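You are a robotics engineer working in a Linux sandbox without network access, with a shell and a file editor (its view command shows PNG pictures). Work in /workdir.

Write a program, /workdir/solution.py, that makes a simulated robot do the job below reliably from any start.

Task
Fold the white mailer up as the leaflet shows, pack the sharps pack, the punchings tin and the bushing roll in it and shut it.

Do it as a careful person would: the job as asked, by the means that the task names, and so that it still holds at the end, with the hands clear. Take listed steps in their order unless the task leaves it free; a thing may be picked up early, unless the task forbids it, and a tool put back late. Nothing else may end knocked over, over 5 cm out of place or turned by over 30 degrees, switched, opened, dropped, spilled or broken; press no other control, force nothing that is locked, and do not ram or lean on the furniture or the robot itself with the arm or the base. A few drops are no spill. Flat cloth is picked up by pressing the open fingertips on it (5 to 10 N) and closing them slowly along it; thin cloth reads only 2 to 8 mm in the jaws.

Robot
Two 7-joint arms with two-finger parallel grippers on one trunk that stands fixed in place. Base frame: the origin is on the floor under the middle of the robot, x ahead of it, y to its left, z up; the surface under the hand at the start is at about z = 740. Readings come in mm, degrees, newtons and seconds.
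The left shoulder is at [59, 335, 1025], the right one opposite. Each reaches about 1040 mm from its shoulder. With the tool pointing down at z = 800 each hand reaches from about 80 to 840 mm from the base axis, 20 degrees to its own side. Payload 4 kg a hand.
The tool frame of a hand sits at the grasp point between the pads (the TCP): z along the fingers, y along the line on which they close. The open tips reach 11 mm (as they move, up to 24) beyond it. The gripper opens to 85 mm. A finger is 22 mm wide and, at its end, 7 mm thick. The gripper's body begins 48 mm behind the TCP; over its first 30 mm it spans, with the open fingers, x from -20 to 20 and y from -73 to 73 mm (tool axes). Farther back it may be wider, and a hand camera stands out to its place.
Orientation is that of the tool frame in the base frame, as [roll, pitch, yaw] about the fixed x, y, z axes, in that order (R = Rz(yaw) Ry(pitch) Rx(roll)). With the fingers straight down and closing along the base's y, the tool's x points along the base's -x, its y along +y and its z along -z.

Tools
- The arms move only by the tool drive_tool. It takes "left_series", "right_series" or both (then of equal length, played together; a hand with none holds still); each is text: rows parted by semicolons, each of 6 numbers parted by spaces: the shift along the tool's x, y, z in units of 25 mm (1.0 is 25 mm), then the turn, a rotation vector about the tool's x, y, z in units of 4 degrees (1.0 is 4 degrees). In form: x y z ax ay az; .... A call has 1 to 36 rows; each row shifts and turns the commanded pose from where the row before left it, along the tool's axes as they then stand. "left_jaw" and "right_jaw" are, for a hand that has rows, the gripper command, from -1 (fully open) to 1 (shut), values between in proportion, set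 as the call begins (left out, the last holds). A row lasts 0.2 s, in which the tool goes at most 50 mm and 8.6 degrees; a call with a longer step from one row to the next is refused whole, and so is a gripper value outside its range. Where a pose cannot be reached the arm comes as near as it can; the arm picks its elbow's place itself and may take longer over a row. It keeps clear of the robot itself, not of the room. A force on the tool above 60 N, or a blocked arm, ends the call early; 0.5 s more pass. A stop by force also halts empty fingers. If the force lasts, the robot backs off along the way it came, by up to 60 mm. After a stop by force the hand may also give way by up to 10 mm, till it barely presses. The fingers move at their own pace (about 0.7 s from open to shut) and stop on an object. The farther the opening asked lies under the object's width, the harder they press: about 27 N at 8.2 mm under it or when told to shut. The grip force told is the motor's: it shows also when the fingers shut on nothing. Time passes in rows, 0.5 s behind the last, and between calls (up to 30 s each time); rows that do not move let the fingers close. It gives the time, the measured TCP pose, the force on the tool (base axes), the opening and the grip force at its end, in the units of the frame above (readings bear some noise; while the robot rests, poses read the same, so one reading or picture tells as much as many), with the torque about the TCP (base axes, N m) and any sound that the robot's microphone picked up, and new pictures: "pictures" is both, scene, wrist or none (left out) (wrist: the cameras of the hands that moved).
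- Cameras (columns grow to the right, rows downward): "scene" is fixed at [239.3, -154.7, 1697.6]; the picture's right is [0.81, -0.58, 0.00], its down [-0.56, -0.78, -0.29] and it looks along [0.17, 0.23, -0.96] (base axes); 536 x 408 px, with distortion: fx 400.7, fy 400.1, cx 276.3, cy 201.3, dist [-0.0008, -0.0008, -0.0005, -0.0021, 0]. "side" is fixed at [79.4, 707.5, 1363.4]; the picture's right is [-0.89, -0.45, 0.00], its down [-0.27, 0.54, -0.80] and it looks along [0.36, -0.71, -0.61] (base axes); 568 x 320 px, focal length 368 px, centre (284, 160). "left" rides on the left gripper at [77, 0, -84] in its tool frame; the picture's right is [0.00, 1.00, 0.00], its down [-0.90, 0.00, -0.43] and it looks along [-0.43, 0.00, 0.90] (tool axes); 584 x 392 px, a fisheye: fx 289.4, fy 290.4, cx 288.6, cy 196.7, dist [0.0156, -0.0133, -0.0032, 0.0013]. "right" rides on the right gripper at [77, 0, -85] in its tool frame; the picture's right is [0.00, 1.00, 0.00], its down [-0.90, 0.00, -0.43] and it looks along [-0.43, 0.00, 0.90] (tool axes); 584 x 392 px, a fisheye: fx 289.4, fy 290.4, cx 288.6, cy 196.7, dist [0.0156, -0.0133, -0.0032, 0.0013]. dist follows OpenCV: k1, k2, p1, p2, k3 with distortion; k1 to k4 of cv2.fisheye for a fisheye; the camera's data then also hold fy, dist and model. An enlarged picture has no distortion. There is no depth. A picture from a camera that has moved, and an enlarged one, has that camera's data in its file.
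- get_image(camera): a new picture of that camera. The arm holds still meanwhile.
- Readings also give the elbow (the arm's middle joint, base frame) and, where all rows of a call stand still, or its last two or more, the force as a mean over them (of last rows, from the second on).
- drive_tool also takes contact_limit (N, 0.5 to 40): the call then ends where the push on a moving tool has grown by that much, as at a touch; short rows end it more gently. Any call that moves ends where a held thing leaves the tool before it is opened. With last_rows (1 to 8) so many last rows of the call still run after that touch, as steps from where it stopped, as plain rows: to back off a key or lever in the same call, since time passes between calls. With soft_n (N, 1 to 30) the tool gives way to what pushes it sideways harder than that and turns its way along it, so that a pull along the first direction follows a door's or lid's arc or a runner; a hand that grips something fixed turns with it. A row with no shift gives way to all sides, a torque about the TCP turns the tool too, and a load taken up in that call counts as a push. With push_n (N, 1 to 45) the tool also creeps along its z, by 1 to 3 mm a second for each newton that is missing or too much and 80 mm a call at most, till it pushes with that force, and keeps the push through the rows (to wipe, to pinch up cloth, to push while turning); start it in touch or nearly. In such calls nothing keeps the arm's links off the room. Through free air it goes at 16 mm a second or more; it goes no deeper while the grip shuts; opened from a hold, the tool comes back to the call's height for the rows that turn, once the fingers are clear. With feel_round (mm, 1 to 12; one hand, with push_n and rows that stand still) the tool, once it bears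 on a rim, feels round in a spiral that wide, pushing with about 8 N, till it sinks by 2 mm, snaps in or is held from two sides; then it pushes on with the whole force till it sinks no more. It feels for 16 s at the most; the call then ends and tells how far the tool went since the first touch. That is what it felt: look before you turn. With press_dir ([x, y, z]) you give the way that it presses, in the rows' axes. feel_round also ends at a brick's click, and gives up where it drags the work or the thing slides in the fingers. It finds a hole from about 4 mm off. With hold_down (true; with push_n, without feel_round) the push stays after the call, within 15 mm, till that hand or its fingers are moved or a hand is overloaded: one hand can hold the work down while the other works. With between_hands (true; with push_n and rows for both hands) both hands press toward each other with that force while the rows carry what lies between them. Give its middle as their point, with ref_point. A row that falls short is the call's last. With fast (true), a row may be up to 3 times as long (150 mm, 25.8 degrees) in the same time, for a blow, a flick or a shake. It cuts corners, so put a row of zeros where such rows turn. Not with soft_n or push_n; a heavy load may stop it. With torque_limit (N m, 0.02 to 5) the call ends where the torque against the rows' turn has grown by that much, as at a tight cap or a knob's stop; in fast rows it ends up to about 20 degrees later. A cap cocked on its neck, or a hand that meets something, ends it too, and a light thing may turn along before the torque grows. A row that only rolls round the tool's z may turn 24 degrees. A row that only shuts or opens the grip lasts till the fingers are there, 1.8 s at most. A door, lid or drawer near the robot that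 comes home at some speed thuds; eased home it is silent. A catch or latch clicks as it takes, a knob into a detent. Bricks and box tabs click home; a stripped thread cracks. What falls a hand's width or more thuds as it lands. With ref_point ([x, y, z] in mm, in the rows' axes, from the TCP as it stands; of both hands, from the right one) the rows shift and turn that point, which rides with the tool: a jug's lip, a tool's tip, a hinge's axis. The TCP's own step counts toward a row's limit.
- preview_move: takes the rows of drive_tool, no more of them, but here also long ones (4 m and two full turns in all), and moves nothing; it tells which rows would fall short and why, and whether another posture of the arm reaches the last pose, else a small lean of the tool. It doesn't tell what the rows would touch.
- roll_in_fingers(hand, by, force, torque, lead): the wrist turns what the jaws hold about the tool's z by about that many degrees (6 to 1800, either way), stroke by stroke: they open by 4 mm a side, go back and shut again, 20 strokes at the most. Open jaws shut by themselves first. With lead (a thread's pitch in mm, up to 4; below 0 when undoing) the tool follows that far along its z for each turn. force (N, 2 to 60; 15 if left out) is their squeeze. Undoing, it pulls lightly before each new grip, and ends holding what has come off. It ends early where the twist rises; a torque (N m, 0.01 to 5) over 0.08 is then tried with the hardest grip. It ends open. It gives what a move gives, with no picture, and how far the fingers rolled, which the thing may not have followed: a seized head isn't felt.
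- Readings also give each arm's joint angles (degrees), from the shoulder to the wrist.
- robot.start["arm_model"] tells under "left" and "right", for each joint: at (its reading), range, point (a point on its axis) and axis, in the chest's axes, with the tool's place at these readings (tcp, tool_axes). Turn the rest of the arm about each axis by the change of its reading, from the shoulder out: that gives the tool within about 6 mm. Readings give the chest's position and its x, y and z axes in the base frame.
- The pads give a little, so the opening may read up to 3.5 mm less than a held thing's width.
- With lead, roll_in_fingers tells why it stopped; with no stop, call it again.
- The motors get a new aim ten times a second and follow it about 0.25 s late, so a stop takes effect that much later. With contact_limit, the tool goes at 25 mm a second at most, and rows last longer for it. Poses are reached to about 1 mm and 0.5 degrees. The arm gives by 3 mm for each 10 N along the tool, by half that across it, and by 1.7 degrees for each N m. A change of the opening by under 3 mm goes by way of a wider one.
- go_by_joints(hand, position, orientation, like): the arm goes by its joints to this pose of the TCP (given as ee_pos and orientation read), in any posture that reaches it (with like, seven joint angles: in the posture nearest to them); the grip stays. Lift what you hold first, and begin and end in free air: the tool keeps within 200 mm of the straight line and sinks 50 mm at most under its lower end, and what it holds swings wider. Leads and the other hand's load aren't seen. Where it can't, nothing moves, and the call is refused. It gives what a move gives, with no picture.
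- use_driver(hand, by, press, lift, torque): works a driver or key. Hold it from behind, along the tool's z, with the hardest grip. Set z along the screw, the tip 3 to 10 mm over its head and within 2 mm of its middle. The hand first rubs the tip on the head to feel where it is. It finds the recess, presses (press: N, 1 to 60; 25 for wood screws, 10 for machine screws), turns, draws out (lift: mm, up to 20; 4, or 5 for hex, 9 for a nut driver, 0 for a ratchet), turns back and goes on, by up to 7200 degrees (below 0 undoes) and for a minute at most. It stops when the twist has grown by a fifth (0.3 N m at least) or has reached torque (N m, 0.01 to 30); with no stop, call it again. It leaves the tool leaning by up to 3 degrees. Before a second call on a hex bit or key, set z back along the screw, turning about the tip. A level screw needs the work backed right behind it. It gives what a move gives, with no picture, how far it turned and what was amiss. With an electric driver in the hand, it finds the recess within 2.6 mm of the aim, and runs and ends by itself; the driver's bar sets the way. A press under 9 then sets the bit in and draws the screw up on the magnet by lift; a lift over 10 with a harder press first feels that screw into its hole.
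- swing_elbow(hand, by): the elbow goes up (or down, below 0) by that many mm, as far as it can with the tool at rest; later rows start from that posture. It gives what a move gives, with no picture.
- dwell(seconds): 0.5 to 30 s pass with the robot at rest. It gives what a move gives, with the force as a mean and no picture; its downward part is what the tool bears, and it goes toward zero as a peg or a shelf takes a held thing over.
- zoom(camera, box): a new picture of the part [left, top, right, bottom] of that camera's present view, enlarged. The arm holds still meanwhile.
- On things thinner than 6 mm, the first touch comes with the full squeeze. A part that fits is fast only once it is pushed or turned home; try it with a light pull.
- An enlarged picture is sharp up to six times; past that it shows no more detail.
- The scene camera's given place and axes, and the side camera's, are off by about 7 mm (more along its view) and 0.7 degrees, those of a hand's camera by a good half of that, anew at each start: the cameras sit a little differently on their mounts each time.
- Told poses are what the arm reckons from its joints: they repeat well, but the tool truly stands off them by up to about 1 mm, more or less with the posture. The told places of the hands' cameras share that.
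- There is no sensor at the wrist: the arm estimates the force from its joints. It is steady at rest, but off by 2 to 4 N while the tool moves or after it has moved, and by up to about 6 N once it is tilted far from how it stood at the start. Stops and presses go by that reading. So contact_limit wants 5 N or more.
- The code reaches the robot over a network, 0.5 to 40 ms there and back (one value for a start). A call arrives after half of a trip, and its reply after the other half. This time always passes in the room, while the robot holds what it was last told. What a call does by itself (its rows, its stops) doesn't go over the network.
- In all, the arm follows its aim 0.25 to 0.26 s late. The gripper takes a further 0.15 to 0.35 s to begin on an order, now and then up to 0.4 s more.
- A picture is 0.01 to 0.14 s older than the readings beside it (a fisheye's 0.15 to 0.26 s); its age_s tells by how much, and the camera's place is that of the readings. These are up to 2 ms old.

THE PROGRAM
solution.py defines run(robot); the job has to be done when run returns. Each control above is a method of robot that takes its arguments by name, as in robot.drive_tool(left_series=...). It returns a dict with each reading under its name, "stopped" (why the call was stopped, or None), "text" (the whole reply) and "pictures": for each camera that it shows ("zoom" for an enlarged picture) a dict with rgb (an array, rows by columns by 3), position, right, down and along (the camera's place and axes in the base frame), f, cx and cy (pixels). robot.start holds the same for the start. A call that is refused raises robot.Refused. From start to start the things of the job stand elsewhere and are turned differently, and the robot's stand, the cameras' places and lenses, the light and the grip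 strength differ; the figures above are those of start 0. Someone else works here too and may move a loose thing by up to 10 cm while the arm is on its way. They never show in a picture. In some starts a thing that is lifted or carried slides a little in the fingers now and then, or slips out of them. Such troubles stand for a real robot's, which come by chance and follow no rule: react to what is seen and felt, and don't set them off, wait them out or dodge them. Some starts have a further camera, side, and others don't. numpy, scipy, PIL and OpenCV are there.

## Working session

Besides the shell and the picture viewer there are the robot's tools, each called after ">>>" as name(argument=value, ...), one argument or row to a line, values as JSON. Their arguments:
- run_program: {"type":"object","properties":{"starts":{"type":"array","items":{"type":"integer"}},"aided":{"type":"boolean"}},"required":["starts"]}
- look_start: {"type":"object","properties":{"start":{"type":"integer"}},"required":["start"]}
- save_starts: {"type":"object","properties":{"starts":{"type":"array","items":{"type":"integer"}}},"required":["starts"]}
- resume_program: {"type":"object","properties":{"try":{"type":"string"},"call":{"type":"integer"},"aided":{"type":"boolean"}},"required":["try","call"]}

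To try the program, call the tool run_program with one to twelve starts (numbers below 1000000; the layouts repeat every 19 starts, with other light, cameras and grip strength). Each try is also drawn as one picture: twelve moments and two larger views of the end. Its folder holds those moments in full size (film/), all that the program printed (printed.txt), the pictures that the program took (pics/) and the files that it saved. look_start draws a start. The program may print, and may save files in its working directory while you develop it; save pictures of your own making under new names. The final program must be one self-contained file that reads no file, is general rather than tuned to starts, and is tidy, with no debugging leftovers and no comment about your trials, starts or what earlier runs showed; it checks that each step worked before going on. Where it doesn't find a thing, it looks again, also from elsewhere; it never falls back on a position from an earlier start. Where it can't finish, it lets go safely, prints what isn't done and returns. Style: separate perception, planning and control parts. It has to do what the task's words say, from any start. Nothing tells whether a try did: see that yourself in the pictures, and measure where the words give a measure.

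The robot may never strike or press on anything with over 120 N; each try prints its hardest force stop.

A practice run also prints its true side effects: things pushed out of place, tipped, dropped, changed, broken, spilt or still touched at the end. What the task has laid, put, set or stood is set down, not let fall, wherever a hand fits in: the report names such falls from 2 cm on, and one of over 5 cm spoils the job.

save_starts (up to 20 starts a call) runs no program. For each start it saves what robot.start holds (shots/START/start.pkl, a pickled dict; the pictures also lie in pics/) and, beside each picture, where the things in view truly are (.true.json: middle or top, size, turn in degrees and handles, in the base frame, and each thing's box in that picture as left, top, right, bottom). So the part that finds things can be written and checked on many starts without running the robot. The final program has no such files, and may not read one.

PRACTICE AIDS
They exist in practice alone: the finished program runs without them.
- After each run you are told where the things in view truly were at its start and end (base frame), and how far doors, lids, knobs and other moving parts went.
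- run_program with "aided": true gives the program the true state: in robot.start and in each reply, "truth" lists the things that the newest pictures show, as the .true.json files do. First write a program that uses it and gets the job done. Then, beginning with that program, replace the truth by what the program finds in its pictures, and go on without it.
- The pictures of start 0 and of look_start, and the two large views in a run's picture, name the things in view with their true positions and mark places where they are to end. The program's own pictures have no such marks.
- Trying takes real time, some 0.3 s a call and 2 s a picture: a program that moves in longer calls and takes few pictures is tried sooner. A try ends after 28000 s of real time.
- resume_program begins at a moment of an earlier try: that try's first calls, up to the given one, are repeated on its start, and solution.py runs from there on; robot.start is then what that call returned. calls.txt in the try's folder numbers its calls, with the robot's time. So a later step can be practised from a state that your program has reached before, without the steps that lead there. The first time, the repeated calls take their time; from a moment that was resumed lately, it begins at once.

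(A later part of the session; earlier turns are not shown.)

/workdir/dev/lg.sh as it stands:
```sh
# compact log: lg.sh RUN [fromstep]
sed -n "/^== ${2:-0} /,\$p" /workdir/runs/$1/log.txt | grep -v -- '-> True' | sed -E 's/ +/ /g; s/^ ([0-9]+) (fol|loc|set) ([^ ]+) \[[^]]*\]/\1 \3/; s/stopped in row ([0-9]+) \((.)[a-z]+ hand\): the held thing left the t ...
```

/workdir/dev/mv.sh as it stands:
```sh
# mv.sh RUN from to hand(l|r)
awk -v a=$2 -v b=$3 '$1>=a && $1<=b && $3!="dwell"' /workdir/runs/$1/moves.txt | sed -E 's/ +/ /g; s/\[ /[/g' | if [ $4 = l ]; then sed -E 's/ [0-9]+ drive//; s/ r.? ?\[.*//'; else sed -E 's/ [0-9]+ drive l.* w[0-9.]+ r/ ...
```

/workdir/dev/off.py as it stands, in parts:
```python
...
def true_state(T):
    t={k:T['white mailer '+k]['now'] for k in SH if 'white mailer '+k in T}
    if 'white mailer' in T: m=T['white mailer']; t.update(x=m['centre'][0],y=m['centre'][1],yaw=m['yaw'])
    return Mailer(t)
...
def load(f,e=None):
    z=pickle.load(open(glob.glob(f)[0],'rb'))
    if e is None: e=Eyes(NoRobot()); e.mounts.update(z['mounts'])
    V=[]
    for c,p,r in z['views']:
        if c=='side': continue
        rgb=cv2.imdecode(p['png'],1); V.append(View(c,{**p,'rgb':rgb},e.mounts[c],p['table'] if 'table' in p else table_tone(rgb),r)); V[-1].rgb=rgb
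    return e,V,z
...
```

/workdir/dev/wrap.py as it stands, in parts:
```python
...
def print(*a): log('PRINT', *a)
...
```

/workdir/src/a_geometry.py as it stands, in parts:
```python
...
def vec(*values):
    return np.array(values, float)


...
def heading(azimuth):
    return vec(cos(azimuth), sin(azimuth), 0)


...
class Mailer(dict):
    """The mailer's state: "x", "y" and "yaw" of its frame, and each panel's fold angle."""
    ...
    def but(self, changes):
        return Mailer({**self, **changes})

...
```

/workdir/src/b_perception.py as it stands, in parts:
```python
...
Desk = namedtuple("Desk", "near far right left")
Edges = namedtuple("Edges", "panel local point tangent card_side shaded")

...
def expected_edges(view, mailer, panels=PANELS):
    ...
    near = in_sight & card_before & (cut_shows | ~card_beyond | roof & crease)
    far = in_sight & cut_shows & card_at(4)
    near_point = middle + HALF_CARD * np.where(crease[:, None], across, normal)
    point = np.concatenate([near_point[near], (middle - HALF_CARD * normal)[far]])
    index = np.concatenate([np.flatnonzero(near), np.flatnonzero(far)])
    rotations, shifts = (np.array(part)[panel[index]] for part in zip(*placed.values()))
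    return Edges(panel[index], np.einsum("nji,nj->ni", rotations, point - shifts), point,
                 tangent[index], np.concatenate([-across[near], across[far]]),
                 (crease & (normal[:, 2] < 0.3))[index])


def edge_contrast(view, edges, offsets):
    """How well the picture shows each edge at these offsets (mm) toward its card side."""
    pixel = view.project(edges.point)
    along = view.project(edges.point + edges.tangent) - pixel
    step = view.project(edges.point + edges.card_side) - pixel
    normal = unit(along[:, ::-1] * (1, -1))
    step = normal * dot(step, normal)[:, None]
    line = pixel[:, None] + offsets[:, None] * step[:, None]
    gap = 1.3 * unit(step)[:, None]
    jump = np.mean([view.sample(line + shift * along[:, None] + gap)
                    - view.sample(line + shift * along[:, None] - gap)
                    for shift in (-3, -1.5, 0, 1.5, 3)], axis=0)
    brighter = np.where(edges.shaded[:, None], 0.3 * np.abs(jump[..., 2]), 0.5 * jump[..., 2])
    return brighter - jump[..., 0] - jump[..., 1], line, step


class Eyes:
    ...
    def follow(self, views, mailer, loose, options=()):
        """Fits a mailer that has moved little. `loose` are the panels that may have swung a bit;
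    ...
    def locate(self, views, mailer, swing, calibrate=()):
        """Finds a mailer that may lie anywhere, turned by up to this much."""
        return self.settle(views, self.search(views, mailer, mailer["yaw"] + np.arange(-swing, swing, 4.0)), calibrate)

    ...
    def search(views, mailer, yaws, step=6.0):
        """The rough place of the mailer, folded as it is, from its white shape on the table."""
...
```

View /workdir/runs/040_start15/film.png

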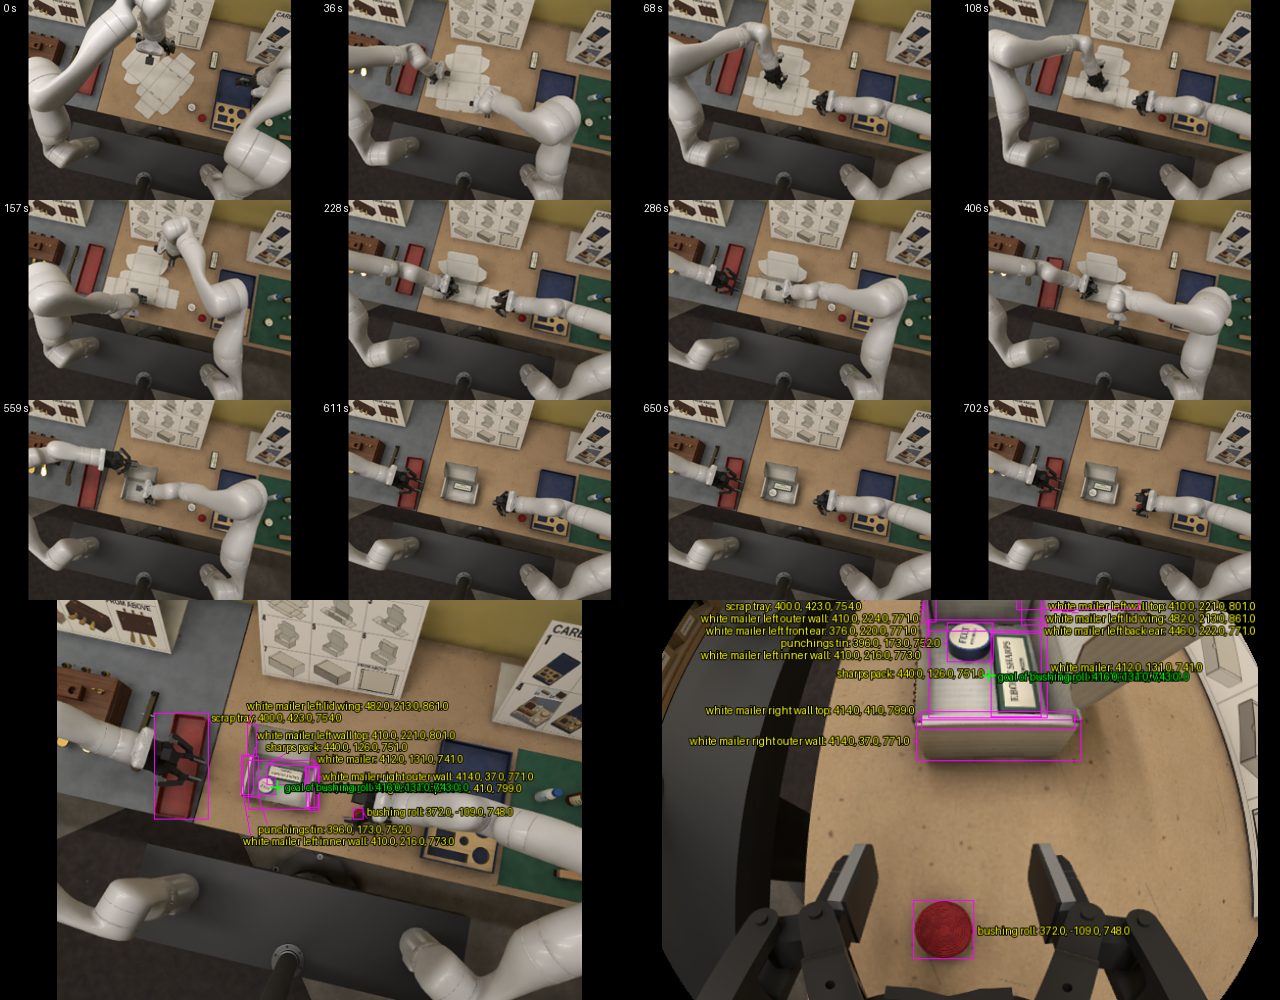

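```bash
cd /workdir && sh dev/lg.sh 040_start15 0 | grep -v ' tab '; cat runs/040_start15/printed.txt; ls runs/040_start15 runs/040_start15/film | grep -v '^p0' | tr '\n' ' '
```

```text
== 0 find the mailer and the things
4 0.94/616 e [-0.6 -3.1 -0.4]
10 0.99/472 e [-1.9 0.2 -0.5]
 10 find_on_desk sharps pack (([685., -240.]), 0) score 0.47 e [-4. 4.] 0
 10 find_on_desk punchings tin (([387.5, -167.5]), 0) score 0.48 e [0.5 2.5] 0
 10 find_on_desk bushing roll (([340. , -237.5]), 0) score 0.77 e [-1. 3.5] 0
== 1 lay the blank square
14 0.66/176 e [-1.4 -0.5 -1.1]
38 0.67/1190 e [-0.3 1.7 -0.4]
38 0.95/705 e [-0. 1.7 -0.4]
38 0.91/682 e [2. -0.2 -0.2]
38 0.84/1478 e [1.1 0.2 -0.1]
 39 find_on_desk sharps pack (([687.5, -240. ]), 0) score 0.43 e [-1.5 4. ] 0
 39 find_on_desk punchings tin (([390., -165.]), 0) score 0.45 e [3. 5.] 0
 39 find_on_desk bushing roll (([342.5, -240. ]), 0) score 0.57 e [1.5 1. ] 0
== 2 fold up the front wall
44 0.96/399 e [0.8 0.5 -0.2]
51 0.91/132 e [-1. 0.4 -0.5]
57 0.71/208 e [0.9 1.1 -0.3] F=25(27)
65 0.88/280 e [1.5 0.8 -0.3] F=86(87) LFe=-12(-13) RFe=-12(-13)
== 3 fold up the back wall
71 0.94/396 e [0.8 0.2 -0.2]
81 0.90/113 e [2.4 -0.7 -0.2]
88 0.79/225 e [1.8 -1.4 0.1] Rw=38(38)
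94 0.67/348 e [-0.4 0.3 -0.2]
112 0.94/371 e [1.4 -0.3 0.1] B=82(81) lid=-27(-27) LBe=-11(-12) RBe=-13 Rw=13
== 4 fold in the right back ear
118 0.74/189 e [0.7 -0.3 -0.4]
125 0.90/126 e [1.9 0.2 -0.3]
135 0.76/142 e [0.8 0.7 0. ] RBe=93(92)
== 5 fold in the right front ear
137 0.87/137 e [1.2 0.8 -0.1]
147 0.71/143 e [1.7 0.8 -0.1] RFe=91(92)
== 6 fold in the left front ear
153 0.83/207 e [0.1 1.3 -0.1] lid=-23(-26)
161 0.92/128 e [0.2 0.8 0.1]
171 0.74/143 e [0.6 0.3 0. ] LFe=90(90)
== 7 fold in the left back ear
173 0.87/134 e [0.3 0.3 -0. ]
183 0.84/171 e [-0.1 -0.3 -0.1] lid=-28(-26) LBe=91(91)
== 8 roll and lock the left side
186 0.91/146 e [-1.7 1.4 -0.4]
192 0.80/166 e [-0.6 0.3 -0.1] Lo=16(17)
 203 !! held l1
 206 !! held l1
 210 !! held l1
254 0.67/145 e [0.6 -0.7 0.4] Lo=90(90) Lt=86(69) Li=93(109)
 OVERRIDE ['Lt', 'Li']
== 9 roll and lock the right side
260 0.69/194 e [1.6 0.6 -0.5] Lt=69(70) Li=109(109)
268 0.83/133 e [0.6 -0.5 -0.1]
274 0.84/149 e [-0.7 -0.8 0.2] Ro=17(17)
 283 !! held r1
 289 !! held r1
 294 !! held r1
 314 !! heard: click, click
332 0.58/121 e [1.7 1.4 -0. ] B=86(86) Ro=90(90) Rt=86(94) Ri=93(86)
== 10 fold in the right lid wing
334 0.60/112 e [2. 1.4 -0.1] Rt=86(94) Ri=93(86)
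350 0.57/146 e [1.8 1.1 0.2] Rt=86(94) Ri=93(86) Rw=94
== 11 fold in the left lid wing
356 0.53/152 e [-1. 0.9 -0.5] Rt=86(94) Ri=93(86)
363 0.65/123 e [0.4 -0.8 0.2] Rt=86(94) Ri=93(86)
379 0.68/168 e [-0.4 -0.8 -0.4] Rt=86(94) Ri=93(86) Lw=94
== 12 fold the tuck flap
390 0.44/202 e [0.5 -0.7 0.4] lid=-23 tuck=49 Rt=86(94) Ri=93(86)
 OVERRIDE []
== 13 pack the sharps pack
393 0.45/205 e [0.6 -0.7 0.4] Rt=86(94) Ri=93(86)
 OVERRIDE []
 397 find_on_desk sharps pack (([687.5, -240. ]), 0) score 0.60 e [-1.5 4. ] 0
 400 find_near sharps pack (([688.5, -245. ]), 2) score 0.85 e [-0.5 -1. ] 0
 403 find_near sharps pack (([687.5, -245. ]), 2) score 0.52 e [-1.5 -1. ] 0
410 0.61/218 e [0.1 -0.2 -0.1] Rt=86(94) Ri=93(86)
 422 find_near sharps pack (([441.1, 125.3]), 90) score 0.82 e [1.1 -0.7] 0
== 14 pack the punchings tin
426 0.50/232 e [0.4 -0.1 0.6] Rt=86(94) Ri=93(86)
 430 find_on_desk punchings tin None score 0.04 e [387.0, -170.0, 749.0] 0
 435 find_on_desk punchings tin (([392.5, -167.5]), 0) score 0.61 e [5.5 2.5] 0
 438 find_near punchings tin (([386.5, -170.5]), 0) score 0.65 e [-0.5 -0.5] 0
 441 find_near punchings tin (([386.5, -169.5]), 0) score 0.63 e [-0.5 0.5] 0
448 0.52/224 e [1.5 -0.9 0.3] Rt=86(94) Ri=93(86)
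 460 find_near punchings tin (([397.6, 172.7]), 0) score 0.59 e [1.6 -0.3] 0
== 15 pack the bushing roll
464 0.52/238 e [0.5 -0.1 0.6] Rt=86(94) Ri=93(86)
 468 find_on_desk bushing roll (([342.5, -240. ]), 0) score 0.53 e [1.5 1. ] 0
 471 find_near bushing roll (([341.5, -241. ]), 0) score 0.90 e [0.5 0. ] 0
 474 find_near bushing roll (([342.5, -241. ]), 0) score 0.85 e [1.5 0. ] 0
 477 !! held r8
PRINT Could not pack the bushing roll: it slipped out of the fingers
486 0.50/228 e [0.2 -0.1 0.5] Rt=86(94) Ri=93(86)
 490 find_on_desk bushing roll None score 0.08 e [359.0, -174.0, 748.0] 0
 495 find_on_desk bushing roll (([360. , -172.5]), 0) score 0.80 e [1. 1.5] 0
 498 find_near bushing roll (([359. , -173.5]), 0) score 0.90 e [0. 0.5] 0
 501 find_near bushing roll (([360. , -174.5]), 0) score 0.84 e [1. -0.5] 0
 504 !! held r5
PRINT Could not pack the bushing roll: it slipped out of the fingers
 -> False n 510 t702 cpu2
Not done: pack the bushing roll
runs/040_start15: calls.txt film film.png log.txt moves.txt pics printed.txt s0.pkl s1.pkl s10.pkl s11.pkl s12.pkl s13.pkl s14.pkl s2.pkl s3.pkl s4.pkl s5.pkl s6.pkl s7.pkl s8.pkl s9.pkl solution.py  runs/040_start15/film: 00_0s.png 01_36s.png 02_68s.png 03_108s.png 04_157s.png 05_228s.png 06_286s.png 07_406s.png 08_559s.png 09_611s.png 10_650s.png 11_702s.png 
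```

```bash
cd /workdir && grep -il "brass" shots/*/*.json shots/*/*/*.json 2>/dev/null | head -20; ls shots/15 shots/15/*
```

```text
shots/15/start.pkl

shots/15:
pics
start.pkl

shots/15/pics:
000_left.json
000_left.png
000_left.true.json
000_right.json
000_right.png
000_right.true.json
000_scene.json
000_scene.png
000_scene.true.json
000_side.json
000_side.png
000_side.true.json
```

```bash
cd /workdir && python - <<'EOF'
import glob,pickle
for run in ('040_start15','040_start4','040_start9'):
    last={}
    for f in sorted(glob.glob(f'runs/{run}/p0*.pkl')):
        z=pickle.load(open(f,'rb'))
        for n,t in z['truth'].items():
            if 'mailer' in n or n in('sharps pack','punchings tin','bushing roll'): continue
            c=(tuple(t['centre']),t.get('yaw'))
            if last.get(n)!=c: print(run,f[-20:],n,c,t.get('size')); last[n]=c
EOF
python - <<'EOF'
import cv2,glob,numpy as np
F=sorted(glob.glob('/workdir/runs/040_start15/film/*.png')); ims=[cv2.imread(f) for f in F]; print(ims[0].shape)
T=[cv2.resize(i[30:230,0:230],None,fx=1.4,fy=1.4,interpolation=cv2.INTER_CUBIC) for i in ims]
cv2.imwrite('/workdir/dev/m0.png',np.vstack([np.hstack(T[i:i+4]) for i in (0,4,8)]))
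EOF
```

```text
040_start15 15/p0004_settle_.pkl care kit case ((467.0, -395.0, 754.0), -90.0) [200.0, 350.0, 28.0]
040_start15 15/p0004_settle_.pkl small cleaner bottle ((537.0, -600.0, 786.0), -90.0) [30.0, 30.0, 88.0]
040_start15 15/p0004_settle_.pkl humidity gauge ((397.0, -600.0, 755.0), -90.0) [46.0, 46.0, 27.0]
040_start15 15/p0038_settle_.pkl scrap tray ((477.0, 448.0, 754.0), -90.0) [95.0, 300.0, 28.0]
040_start15 15/p0038_settle_.pkl leaflet ((827.0, 61.0, 873.0), -89.0) [420.0, 193.0, 265.0]
040_start15 15/p0254_follow_.pkl scrap tray ((400.0, 423.0, 754.0), -85.0) [95.0, 300.0, 28.0]
040_start4 t4/p0004_settle_.pkl small cleaner bottle ((487.0, -450.0, 786.0), -90.0) [30.0, 30.0, 88.0]
040_start4 t4/p0004_settle_.pkl care kit case ((417.0, -245.0, 754.0), -90.0) [200.0, 350.0, 28.0]
040_start4 t4/p0004_settle_.pkl polish bottle ((497.0, -540.0, 791.0), -90.0) [36.0, 36.0, 98.0]
040_start4 t4/p0004_settle_.pkl humidity gauge ((347.0, -450.0, 755.0), -90.0) [46.0, 46.0, 27.0]
040_start4 t4/p0004_settle_.pkl oil bottle ((392.0, -535.0, 780.0), -90.0) [24.0, 24.0, 78.0]
040_start4 013_find_near_pu.pkl leaflet ((776.0, 172.0, 873.0), -89.0) [420.0, 193.0, 265.0]
040_start9 t9/p0004_settle_.pkl care kit case ((467.0, -295.0, 754.0), -90.0) [200.0, 350.0, 28.0]
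040_start9 _find_on_desk_bu.pkl scrap tray ((477.0, 548.0, 754.0), -90.0) [95.0, 300.0, 28.0]
040_start9 t9/p0040_follow_.pkl leaflet ((828.0, 169.0, 873.0), -88.0) [420.0, 193.0, 265.0]
(400, 640, 3)
```

View /workdir/dev/m0.png

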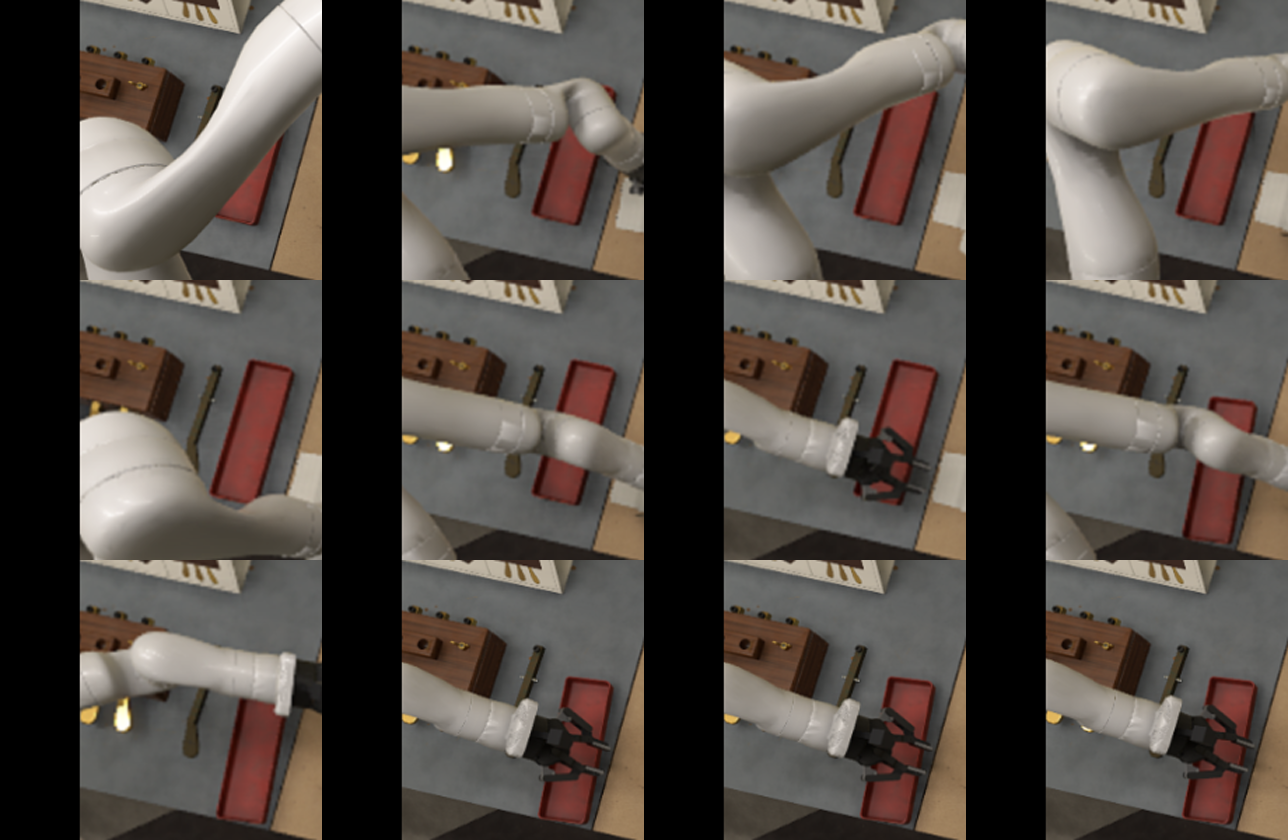

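```bash
cd /workdir && sh dev/mv.sh 040_start15 180 203 l; sed -n '183,200p' runs/040_start15/calls.txt | cut -c1-80; ls runs/040_start15/pics | grep png | tr '\n' ' ' | cut -c1-1500; ls runs/040_start15/pics | head -5
```

```text
180 l* [-190.2 -26.4 110. ] F[1.7 1.8 -0.1] w33.9
184 l* [-170.5 15.6 69.3] F[0.3 0.3 2.8] w0.0
187 l* [-166.6 -75.9 7.5] F[-0.1 0.5 1.8] w0.0
188 l* [-135.1 -65.9 42.9] F[-4.1 -3.4 1.6] w0.0
189 l* [-169.8 15. 69.6] F[0.9 -0.9 1.1] w0.0
193 l* [-216.8 0.5 16.9] F[0.4 2.1 11.5] w0.0
194 l* [-138.2 -0. 91.4] F[-1.2 1.4 -0.7] w0.0
195 l* [-197.8 0.5 34.9] F[0.3 1.5 -0.1] w0.0
196 l* [-198.7 0.6 35.9] F[-4.5 1.9 3. ] w52.4
197 l* [-74.3 0.6 46.4] F[-1.3 2.3 5.1] w54.9
198 l* [-74.6 0.1 46.5] F[-1.2 2. 4.6] w44.0
199 l* [-72. 0.2 43.7] F[-0.2 0.3 1.9] w43.1
200 l* [-74.3 0.6 43.6] F[-3.8 0.9 2.2] w38.1
201 l* [-75.3 0.7 40.3] F[-2.9 -0.1 2.9] w36.7
202 l* [-75.9 0.7 40.2] F[-3.5 -0.6 4.8] w35.3
203 l* [-76. 0.8 38. ] F[1.4 -0.1 3.6] w36.7
183 305.8 s get_image
184 310.2 s drive_tool
185 311.3 s dwell
186 311.3 s get_image
187 312.9 s drive_tool
188 317.7 s drive_tool
189 322.2 s drive_tool
190 323.2 s dwell
191 323.2 s get_image
192 323.3 s get_image
193 326.0 s drive_tool
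194 329.1 s drive_tool
195 331.2 s drive_tool
196 332.9 s drive_tool
197 336.9 s drive_tool
198 338.2 s drive_tool
199 338.9 s drive_tool
200 340.0 s drive_tool
000_left.png 000_right.png 000_scene.png 000_side.png 002_scene.png 003_left.png 004_right.png 010_scene.png 011_left.png 012_right.png 016_left.png 017_right.png 028_left.png 029_right.png 032_left.png 033_right.png 037_left.png 038_right.png 041_left.png 042_right.png 045_scene.png 052_left.png 053_right.png 062_right.png 068_left.png 069_right.png 079_left.png 080_right.png 086_left.png 087_right.png 099_right.png 106_left.png 107_right.png 113_left.png 114_right.png 134_right.png 135_scene.png 140_left.png 141_right.png 149_right.png 160_left.png 161_right.png 163_right.png 173_left.png 174_right.png 180_left.png 181_right.png 189_left.png 199_left.png 200_right.png 203_left.png 213_left.png 214_right.png 217_left.png 223_left.png 224_right.png 242_right.png 245_right.png 246_right.png 248_right.png 250_right.png 252_right.png 255_right.png 257_right.png 259_right.png 261_right.png 263_right.png 265_right.png 267_right.png 269_right.png 271_right.png 273_right.png 275_right.png 277_right.png 279_right.png 281_right.png 283_right.png 286_right.png 288_left.png 289_right.png 294_left.png 295_right.png 303_right.png 309_left.png 310_right.png 322_right.png 328_right.png 330_left.png 333_right.png 334_left.png 336_left.png 338_left.png 340_left.png 342_left.png 344_left.png 346_left.png 348_left.png 351_left.png 353_left.png 355_left.png 357_left.png 359_left.png 361_left.png 363_left.png 365_left.png 367_left.png 369_left.png 370_right.png 372_right.png 388_left.png 389_righ
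000_left.json
000_left.png
000_right.json
000_right.png
000_scene.json
```

```bash
cd /workdir && python - <<'EOF'
import cv2,glob,numpy as np
d='runs/040_start15/pics/'
T=[]
for n in ('214_right','217_left','223_left','224_right','242_right','289_right'):
    i=cv2.imread(d+n+'.png'); cv2.putText(i,n,(10,30),0,.8,(0,255,255),2); T.append(cv2.resize(i,None,fx=.75,fy=.75))
cv2.imwrite('dev/m0.png',np.vstack([np.hstack(T[:3]),np.hstack(T[3:])]))
EOF
```

```text
(no output)
```

View /workdir/dev/m0.png

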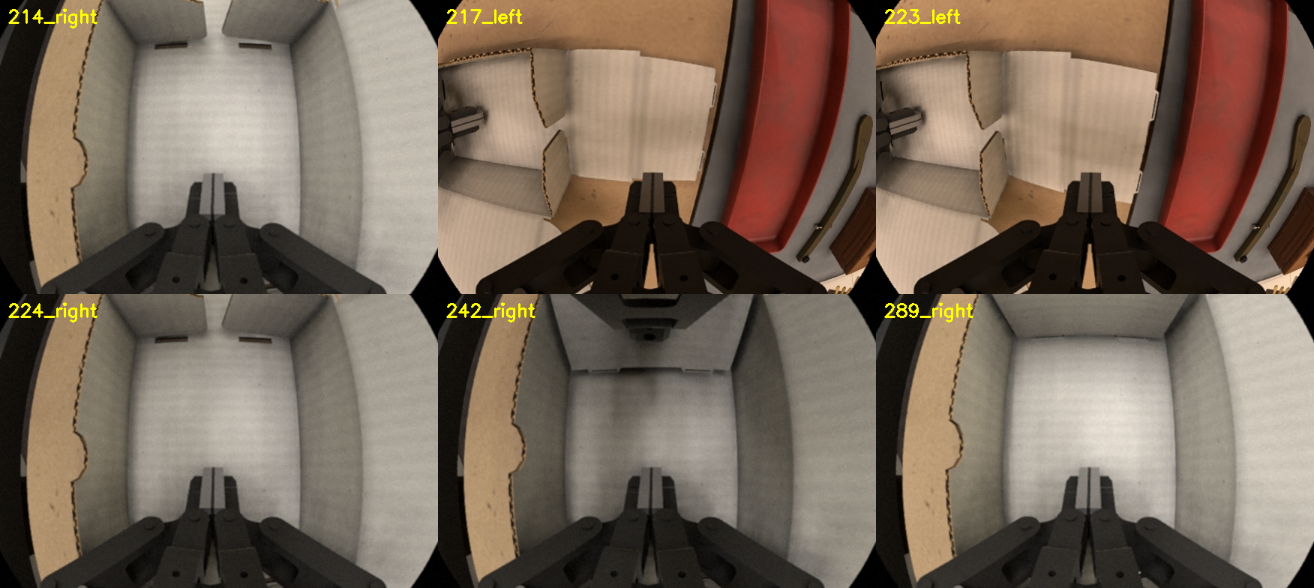

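```bash
cd /workdir && sh dev/mv.sh 040_start4 203 205 l; sh dev/mv.sh 040_start4 274 276 r; sh dev/mv.sh 040_start15 275 277 r; python - <<'EOF'
import cv2,glob,numpy as np
d='runs/040_start15/pics/'
print(sorted(glob.glob(d+'*scene.png')))
S=sorted(glob.glob(d+'*scene.png'))
T=[cv2.resize(cv2.imread(f)[0:260,0:260],None,fx=2.4,fy=2.4,interpolation=cv2.INTER_CUBIC) for f in (S[3],S[-1])]
cv2.imwrite('dev/m0.png',np.hstack(T))
EOF
```

```text
203 l* [-215.2 0.5 15.3] F[-0.6 0. 0.4] w0.0
204 l* [-136.2 -0.2 91.6] F[-0.8 0. -0.9] w0.0
205 l* [-197.3 0.5 34.9] F[0.4 -0.3 -0.2] w0.0
274 r* [215.7 -0.7 12.9] F[-2.4 1.2 1.9] w0.0
275 r* [137.4 -0.6 91.6] F[-0.8 1.3 -1.5] w0.0
276 r* [197.4 -0.8 34.4] F[-1.4 2.2 0.7] w0.0
275 r* [216.8 -0.5 12.8] F[1.5 0.1 -0.7] w0.0
276 r* [136.9 -0.1 90.7] F[3.2 1. -2.2] w0.0
277 r* [198.8 0. 34. ] F[1.3 -0.1 -0.9] w0.0
['runs/040_start15/pics/000_scene.png', 'runs/040_start15/pics/002_scene.png', 'runs/040_start15/pics/010_scene.png', 'runs/040_start15/pics/045_scene.png', 'runs/040_start15/pics/135_scene.png', 'runs/040_start15/pics/437_scene.png', 'runs/040_start15/pics/463_scene.png', 'runs/040_start15/pics/471_scene.png', 'runs/040_start15/pics/476_scene.png', 'runs/040_start15/pics/501_scene.png', 'runs/040_start15/pics/509_scene.png', 'runs/040_start15/pics/531_scene.png', 'runs/040_start15/pics/536_scene.png']
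```

View /workdir/dev/m0.png

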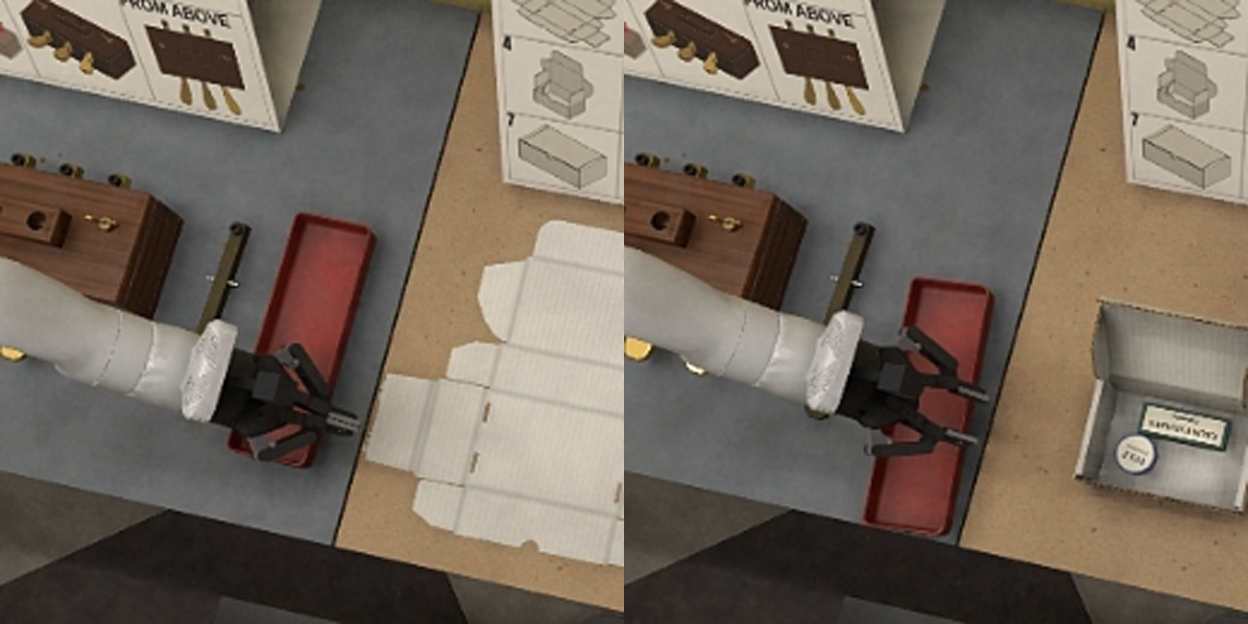

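```bash
cd /workdir && grep -n "click\|PRINT\|OVERR" runs/040_start9/log.txt | cut -c1-150; cat dev/ov.py; python dev/ov.py 040_start15:390
```

```text
72:   260 !! heard: click, click
79:   OVERRIDE []
96:   327 !! heard: click, click
115:   OVERRIDE []
119:   OVERRIDE []
145:PRINT Could not shut the lid: an arm could not go on (approached as far as the arm can: row 22 (row 22: joint 6, 7 at its end (1 is at the shoulde
147:PRINT Could not shut the lid: an arm could not go on (approached as far as the arm can: row 22 (row 22: joint 6, 7 at its end (1 is at the shoulde
# overlay truth (or 'est') on saved views: ov.py pattern... 
exec(open('/workdir/dev/off.py').read())
rows=[]
for a in sys.argv[1:]:
    r,n=a.split(':'); e,V,z=load('runs/%s/p%04d_*'%(r,int(n))); t=fine_state(z['truth'],z['fresh']) if z['truth'] else Mailer(z['args'][0])
    rows+=[cv2.resize(draw(v,t),(730,490),interpolation=cv2.INTER_AREA) for v in V]
if len(rows)%2: rows.append(rows[0]*0)
cv2.imwrite('dev/m0.png',np.vstack([np.hstack(rows[i:i+2]) for i in range(0,len(rows),2)]))
```

View /workdir/dev/m0.png

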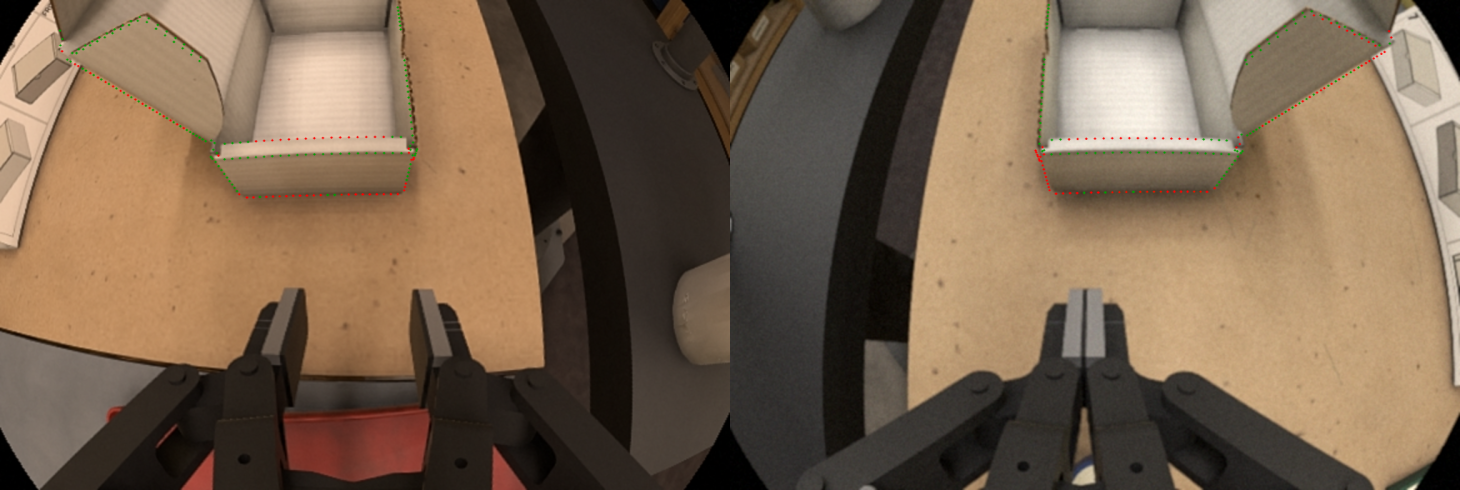

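```bash
cd /workdir && nproc && cat > dev/t6.py <<'EOF'
# support of right fits vs wrong (mailer moved) fits
exec(open('/workdir/dev/off.py').read())
from multiprocessing import Pool
cv2.setNumThreads(0)
def one(f):
    e,V,z=load(f); m=Mailer(z['args'][0]); loose=z['args'][1]; t=true_state(z['truth']); rng=np.random.default_rng(len(f)+int(f[-16:-12]))
    m=m.but({k:v for k,v in t.items() if k not in('x','y','yaw') and 'white mailer '+k in z['fresh'] and k in loose})
    g=e.follow(V,m,loose); w=[]
    for i in range(3):
        d=heading(rng.uniform(0,360))*rng.uniform(25,80); b=e.follow(V,m.but({'x':m['x']+d[0],'y':m['y']+d[1],'yaw':m['yaw']+rng.uniform(-10,10)}),loose); w.append((b.support,b.count))
    return z['step'],g.support,g.count,max(s for s,c in w),max(s*(c>30) for s,c in w),*[abs(g.mailer[k]-t[k]) for k in('x','y','yaw')]
F=sorted(f for a in sys.argv[1:] for f in glob.glob(f'runs/{a}*/p*_follow_.pkl'))
R=Pool(4).map(one,F)
np.set_printoptions(precision=2)
for st in dict.fromkeys(r[0] for r in R):
    a=np.array([r[1:] for r in R if r[0]==st]); print('%-30s'%st,len(a),'min',a[:,:2].min(0),'wrong',a[:,2:4].max(0),'err',a[:,4:].max(0))
EOF
time python dev/t6.py 040
```

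```text
2
lay the blank square           3 min [  0.66 176.  ] wrong [0.12 0.12] err [1.4  4.01 1.14]
fold up the front wall         12 min [  0.71 132.  ] wrong [0.47 0.47] err [1.64 1.37 0.46]
fold up the back wall          15 min [  0.67 109.  ] wrong [0.74 0.74] err [2.42 2.32 0.5 ]
fold in the right back ear     9 min [  0.74 121.  ] wrong [0.28 0.28] err [1.74 1.37 0.35]
fold in the right front ear    6 min [  0.69 137.  ] wrong [0.24 0.24] err [1.79 1.36 0.65]
fold in the left front ear     9 min [  0.65 121.  ] wrong [0.26 0.26] err [0.85 1.34 0.7 ]
fold in the left back ear      6 min [  0.74 127.  ] wrong [0.18 0.18] err [0.82 1.35 0.65]
roll and lock the left side    9 min [ 0.41 83.  ] wrong [0.23 0.23] err [2.32 1.98 1.64]
roll and lock the right side   12 min [  0.58 122.  ] wrong [0.25 0.25] err [2.15 1.42 0.67]
fold in the right lid wing     6 min [  0.57 112.  ] wrong [0.28 0.28] err [2.35 1.44 0.77]
fold in the left lid wing      9 min [ 0.45 82.  ] wrong [0.19 0.19] err [1.91 1.52 0.7 ]
fold the tuck flap             3 min [  0.42 190.  ] wrong [0.2 0.2] err [0.6  1.28 1.09]
pack the sharps pack           6 min [  0.42 185.  ] wrong [0.25 0.25] err [1.51 1.29 1.11]
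pack the punchings tin         6 min [  0.46 210.  ] wrong [0.27 0.27] err [1.55 1.06 1.05]
pack the bushing roll          6 min [  0.46 211.  ] wrong [0.22 0.22] err [1.06 1.05 1.02]
real	0m24.593s
user	0m48.242s
sys	0m0.299s
```

```bash
cd /workdir && python - <<'EOF'
f='src/b_perception.py'; s=open(f).read()
s=s.replace('''                 (crease & (normal[:, 2] < 0.3))[index])''','''                 crease[index], normal[index, 2] < 0.3)''').replace('card_side shaded")','card_side crease shaded")')
s=s.replace('''    brighter = np.where(edges.shaded[:, None], 0.3 * np.abs(jump[..., 2]), 0.5 * jump[..., 2])
    return brighter - jump[..., 0] - jump[..., 1], line, step''','''    brighter = np.where((edges.shaded & edges.crease)[:, None], 0.3 * np.abs(jump[..., 2]), 0.5 * jump[..., 2])
    return (1 + 0.6 * edges.shaded[:, None]) * (brighter - jump[..., 0] - jump[..., 1]), line, step''')
open(f,'w').write(s)
EOF
python dev/t6.py 040; cat > dev/t7.py <<'EOF'
# can a moved box be found again?
exec(open('/workdir/dev/off.py').read())
for f in sorted(f for a in sys.argv[1:] for f in glob.glob(f'runs/{a}*/p0[3-9]*_find_on_desk*.pkl')):
    e,V,z=load(f); t=true_state(z['truth']); m=t.but({'x':t['x']+60,'y':t['y']-50,'yaw':t['yaw']+15})
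    r=e.search(V,m,m['yaw']+np.arange(-60,60,4.)); g=e.locate(V,m,60); h=e.follow(V,g.mailer,['lid','back wall'])
    print(f[9:22],*[vec(*[q[k]-t[k] for k in('x','y','yaw')]) for q in (r,h.mailer)],'%.2f'%h.support)
EOF
python dev/t7.py 040
```

```text
lay the blank square           3 min [  0.66 176.  ] wrong [0.12 0.12] err [1.4  4.01 1.14]
fold up the front wall         12 min [  0.71 132.  ] wrong [0.45 0.45] err [1.64 1.37 0.46]
fold up the back wall          15 min [  0.73 109.  ] wrong [0.73 0.73] err [2.42 2.29 0.49]
fold in the right back ear     9 min [  0.74 123.  ] wrong [0.28 0.28] err [1.72 1.38 0.36]
fold in the right front ear    6 min [  0.79 138.  ] wrong [0.25 0.25] err [1.8  1.36 0.64]
fold in the left front ear     9 min [  0.66 120.  ] wrong [0.26 0.26] err [0.72 1.45 0.65]
fold in the left back ear      6 min [  0.79 132.  ] wrong [0.22 0.22] err [0.85 1.39 0.64]
roll and lock the left side    9 min [  0.52 106.  ] wrong [0.29 0.29] err [2.36 2.14 1.62]
roll and lock the right side   12 min [  0.64 134.  ] wrong [0.32 0.32] err [2.11 1.49 0.73]
fold in the right lid wing     6 min [  0.63 123.  ] wrong [0.26 0.26] err [2.16 1.48 0.79]
fold in the left lid wing      9 min [  0.56 112.  ] wrong [0.23 0.23] err [1.83 1.55 0.64]
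fold the tuck flap             3 min [  0.49 223.  ] wrong [0.23 0.23] err [0.6  1.4  1.08]
pack the sharps pack           6 min [  0.49 207.  ] wrong [0.26 0.26] err [1.47 1.42 1.11]
pack the punchings tin         6 min [  0.55 250.  ] wrong [0.29 0.29] err [1.98 1.14 1.04]
pack the bushing roll          6 min [  0.51 231.  ] wrong [0.21 0.21] err [1.   1.08 0.96]
start15/p0397 [-5.  5. -1.] [ 2.5 -0.6  0.6] 0.60
start15/p0430 [-8.  5.  3.] [ 2.3 -0.2  0.4] 0.61
start15/p0435 [-8.  5.  3.] [ 4.8 -1.1  0.3] 0.82
start15/p0468 [-8.  5.  3.] [ 2.2 -0.1  0.4] 0.65
start15/p0490 [-8.  5. -1.] [ 2.4 -0.1  0.4] 0.61
start15/p0495 [-8.  5. -1.] [ 4.9 -1.   0.3] 0.81
start4/p0391_ [-8.  4.  3.] [ 2.1 -1.   0.1] 0.68
start4/p0424_ [-8.  4.  3.] [ 3.1 -1.   0.3] 0.69
start4/p0457_ [-8.  4.  3.] [ 2.7 -0.9  0.3] 0.69
start9/p0405_ [-10.   2.   3.] [-0.4 -0.3  0.3] 0.64
start9/p0410_ [-10.   8.  -1.] [-0.9 -0.4 -0.2] 0.73
start9/p0443_ [-10.   2.   3.] [-0.3 -0.2  0.2] 0.66
start9/p0476_ [-11.   2.   3.] [-0.9 -0.3  0.5] 0.64
```

```bash
cd /workdir && sh dev/mv.sh 040_start15 472 483 r; sh dev/mv.sh 040_start15 499 505 r; echo; sh dev/mv.sh 040_start4 461 476 r; grep -n "def rim\|def shut" -A22 dev/st.py | head -70
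```

```text
472 r* [372.1 -82.2 44.2] F[1.2 0.6 -0.6] w68.0
475 r* [372.6 -81.4 2.9] F[1.5 0.3 -1.5] w68.0
476 r* [372.5 -81.5 3.3] F[1.5 0.6 -1.3] w42.8
477 r* [192.6 -30.1 37.7] F[1. 1.8 0. ] w0.0
478 r [192.8 -30.1 37.8] F[1. 0.6 -0.9] w0.0
479 r* [192.9 -30.1 37.7] F[1.4 0.9 -0.5] w0.0
480 r* [370.4 -80.9 2.2] F[1.7 0.6 -1. ] w0.0
481 r* [370.3 -80.8 2.3] F[1.3 0.9 0. ] w68.0
482 r* [190.4 -35. 110.5] F[2.3 0.4 -1.3] w68.0
483 r* [188.9 -35.7 110.4] F[2.4 1. -1. ] w68.0
499 r* [302. -62. 43.4] F[0.5 0.7 -1. ] w68.0
502 r* [303.2 -60.7 1.9] F[0.2 0.4 0.2] w68.0
503 r* [303.3 -60.5 2.1] F[0.3 0.3 -1. ] w43.1
504 r* [189. -30.1 37.8] F[1.6 -0. -0.8] w0.0
505 r [189.1 -30.2 37.7] F[1.1 -0.1 -0.5] w0.0

461 r* [241.7 233. 44.1] F[0.6 1.5 -0.3] w68.4
464 r* [242.7 233.6 2.7] F[-0.5 1.9 -0.1] w68.4
465 r* [242.6 233.5 3.1] F[-0.3 2.6 -0.7] w42.8
466 r* [190.1 -29. 38.8] F[0.2 3.7 -1.7] w42.8
467 r* [190.1 -28.2 77.5] F[0.3 1.8 -1.4] w42.8
471 r* [22.3 -15.6 76.4] F[1.9 2.5 -0.8] w42.8
472 r* [23.5 -15.6 12. ] F[-0.2 2.3 0.4] w42.8
473 r* [23.3 -15.1 5.7] F[-0.4 3.3 4.1] w42.8
474 r* [23.2 -15.2 4.7] F[-0.2 3.1 1. ] w49.6
475 r* [22.5 -15.4 69. ] F[-0.2 2.2 -1.1] w49.6
204:def rim(b):
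205-    b.frame(1); b.move(right=b.W([170,-60,130],cam(180))); W=b.W; h='left'; R=lean(25,180,180); ref=V(-6,0,24-drop(80)); P=lambda z: W([-94.6,0,z],R,ref)
206-    b.move(left=[W([-150,0,150],lean(25,180,0)),W([-150,0,150],lean(25,180,90)),W([-140,0,120],R,ref),W([-105,0,75],R,ref),P(66)],hj=80); b.cmd[h+'0']=b.cmd[h]; b.show('above',[h]); F0=force(b,h)
207-    b.move(left=P(51),step=6)
208-    for i in range(3):
209-        e=force(b,h)-F0-V(0,0,30)
210-        if np.abs(e/[1.5,1.5,4]).max()<1: break
211-        b.move(**{h:shift(b,h,e/[1.5,1.5,2.6])}, step=6)
212-    b.show('hold',[h]); b.state('rim',(h,'side'))
213:def shut(b,r=30,x=10):
214-    b.frame(1); W=b.W; R=lean(25,0,180); h='right'; w=46
215-    def K(L,T):
216-        H,s,n=lidf(L,84); _,t,m=lidf(L+T)
217-        return W(H+114.7*s+r*t-(1.4+3.5*abs(t[2]))*m+[x,0,0],R,V(-11,-w/2-3.5,24-drop(w)))
218-    b.move(w=[W([150,-40,150],R),W([150,150,190],R),(K(-42,45)[0]+b.M@V(120,0,0),K(-42,45)[1]),K(-42,45)],wj=w); b.state('behind',('side','left'))
219-    b.move(w=[K(L,48) for L in range(-30,11,10)]); b.show('10'); b.state('10',('side','left'))
220-    b.move(w=[K(L,50) for L in range(15,51,5)]); b.show('50'); b.state('50',('side','left'))
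221-    b.move(w=[K(L,T) for L,T in ((51,60),(52,70),(53,80),(55,90),(57,100))]); b.show('57'); b.state('57',('side','left'))
222-    for L,T in ((62,102),(66,102),(70,100),(73,98)):
223-        b.move(w=[K(L,T)]); b.show(str(L)); b.state('',('side','left'))
224-STAGES+=['tuck','pack','rim','shut']
225-def fin(b):
226-    b.frame(1); W=b.W
227-    b.move(w=shift(b,'right',[0,-4,-1])); b.show('more'); b.state('',('left',))
228-    b.move(w=shift(b,'right',[0,0,50]),step=10); b.state('off',('left',)); release(b,'left')
229-    b.move(left=W([-200,-50,200],cam(180)),right=W([60,-120,120],lean(25,270,230))); b.state('clear',('right','scene'))
230-    b.r.dwell(seconds=20); b.state('later',('right','side'))
231-STAGES+=['fin']
```

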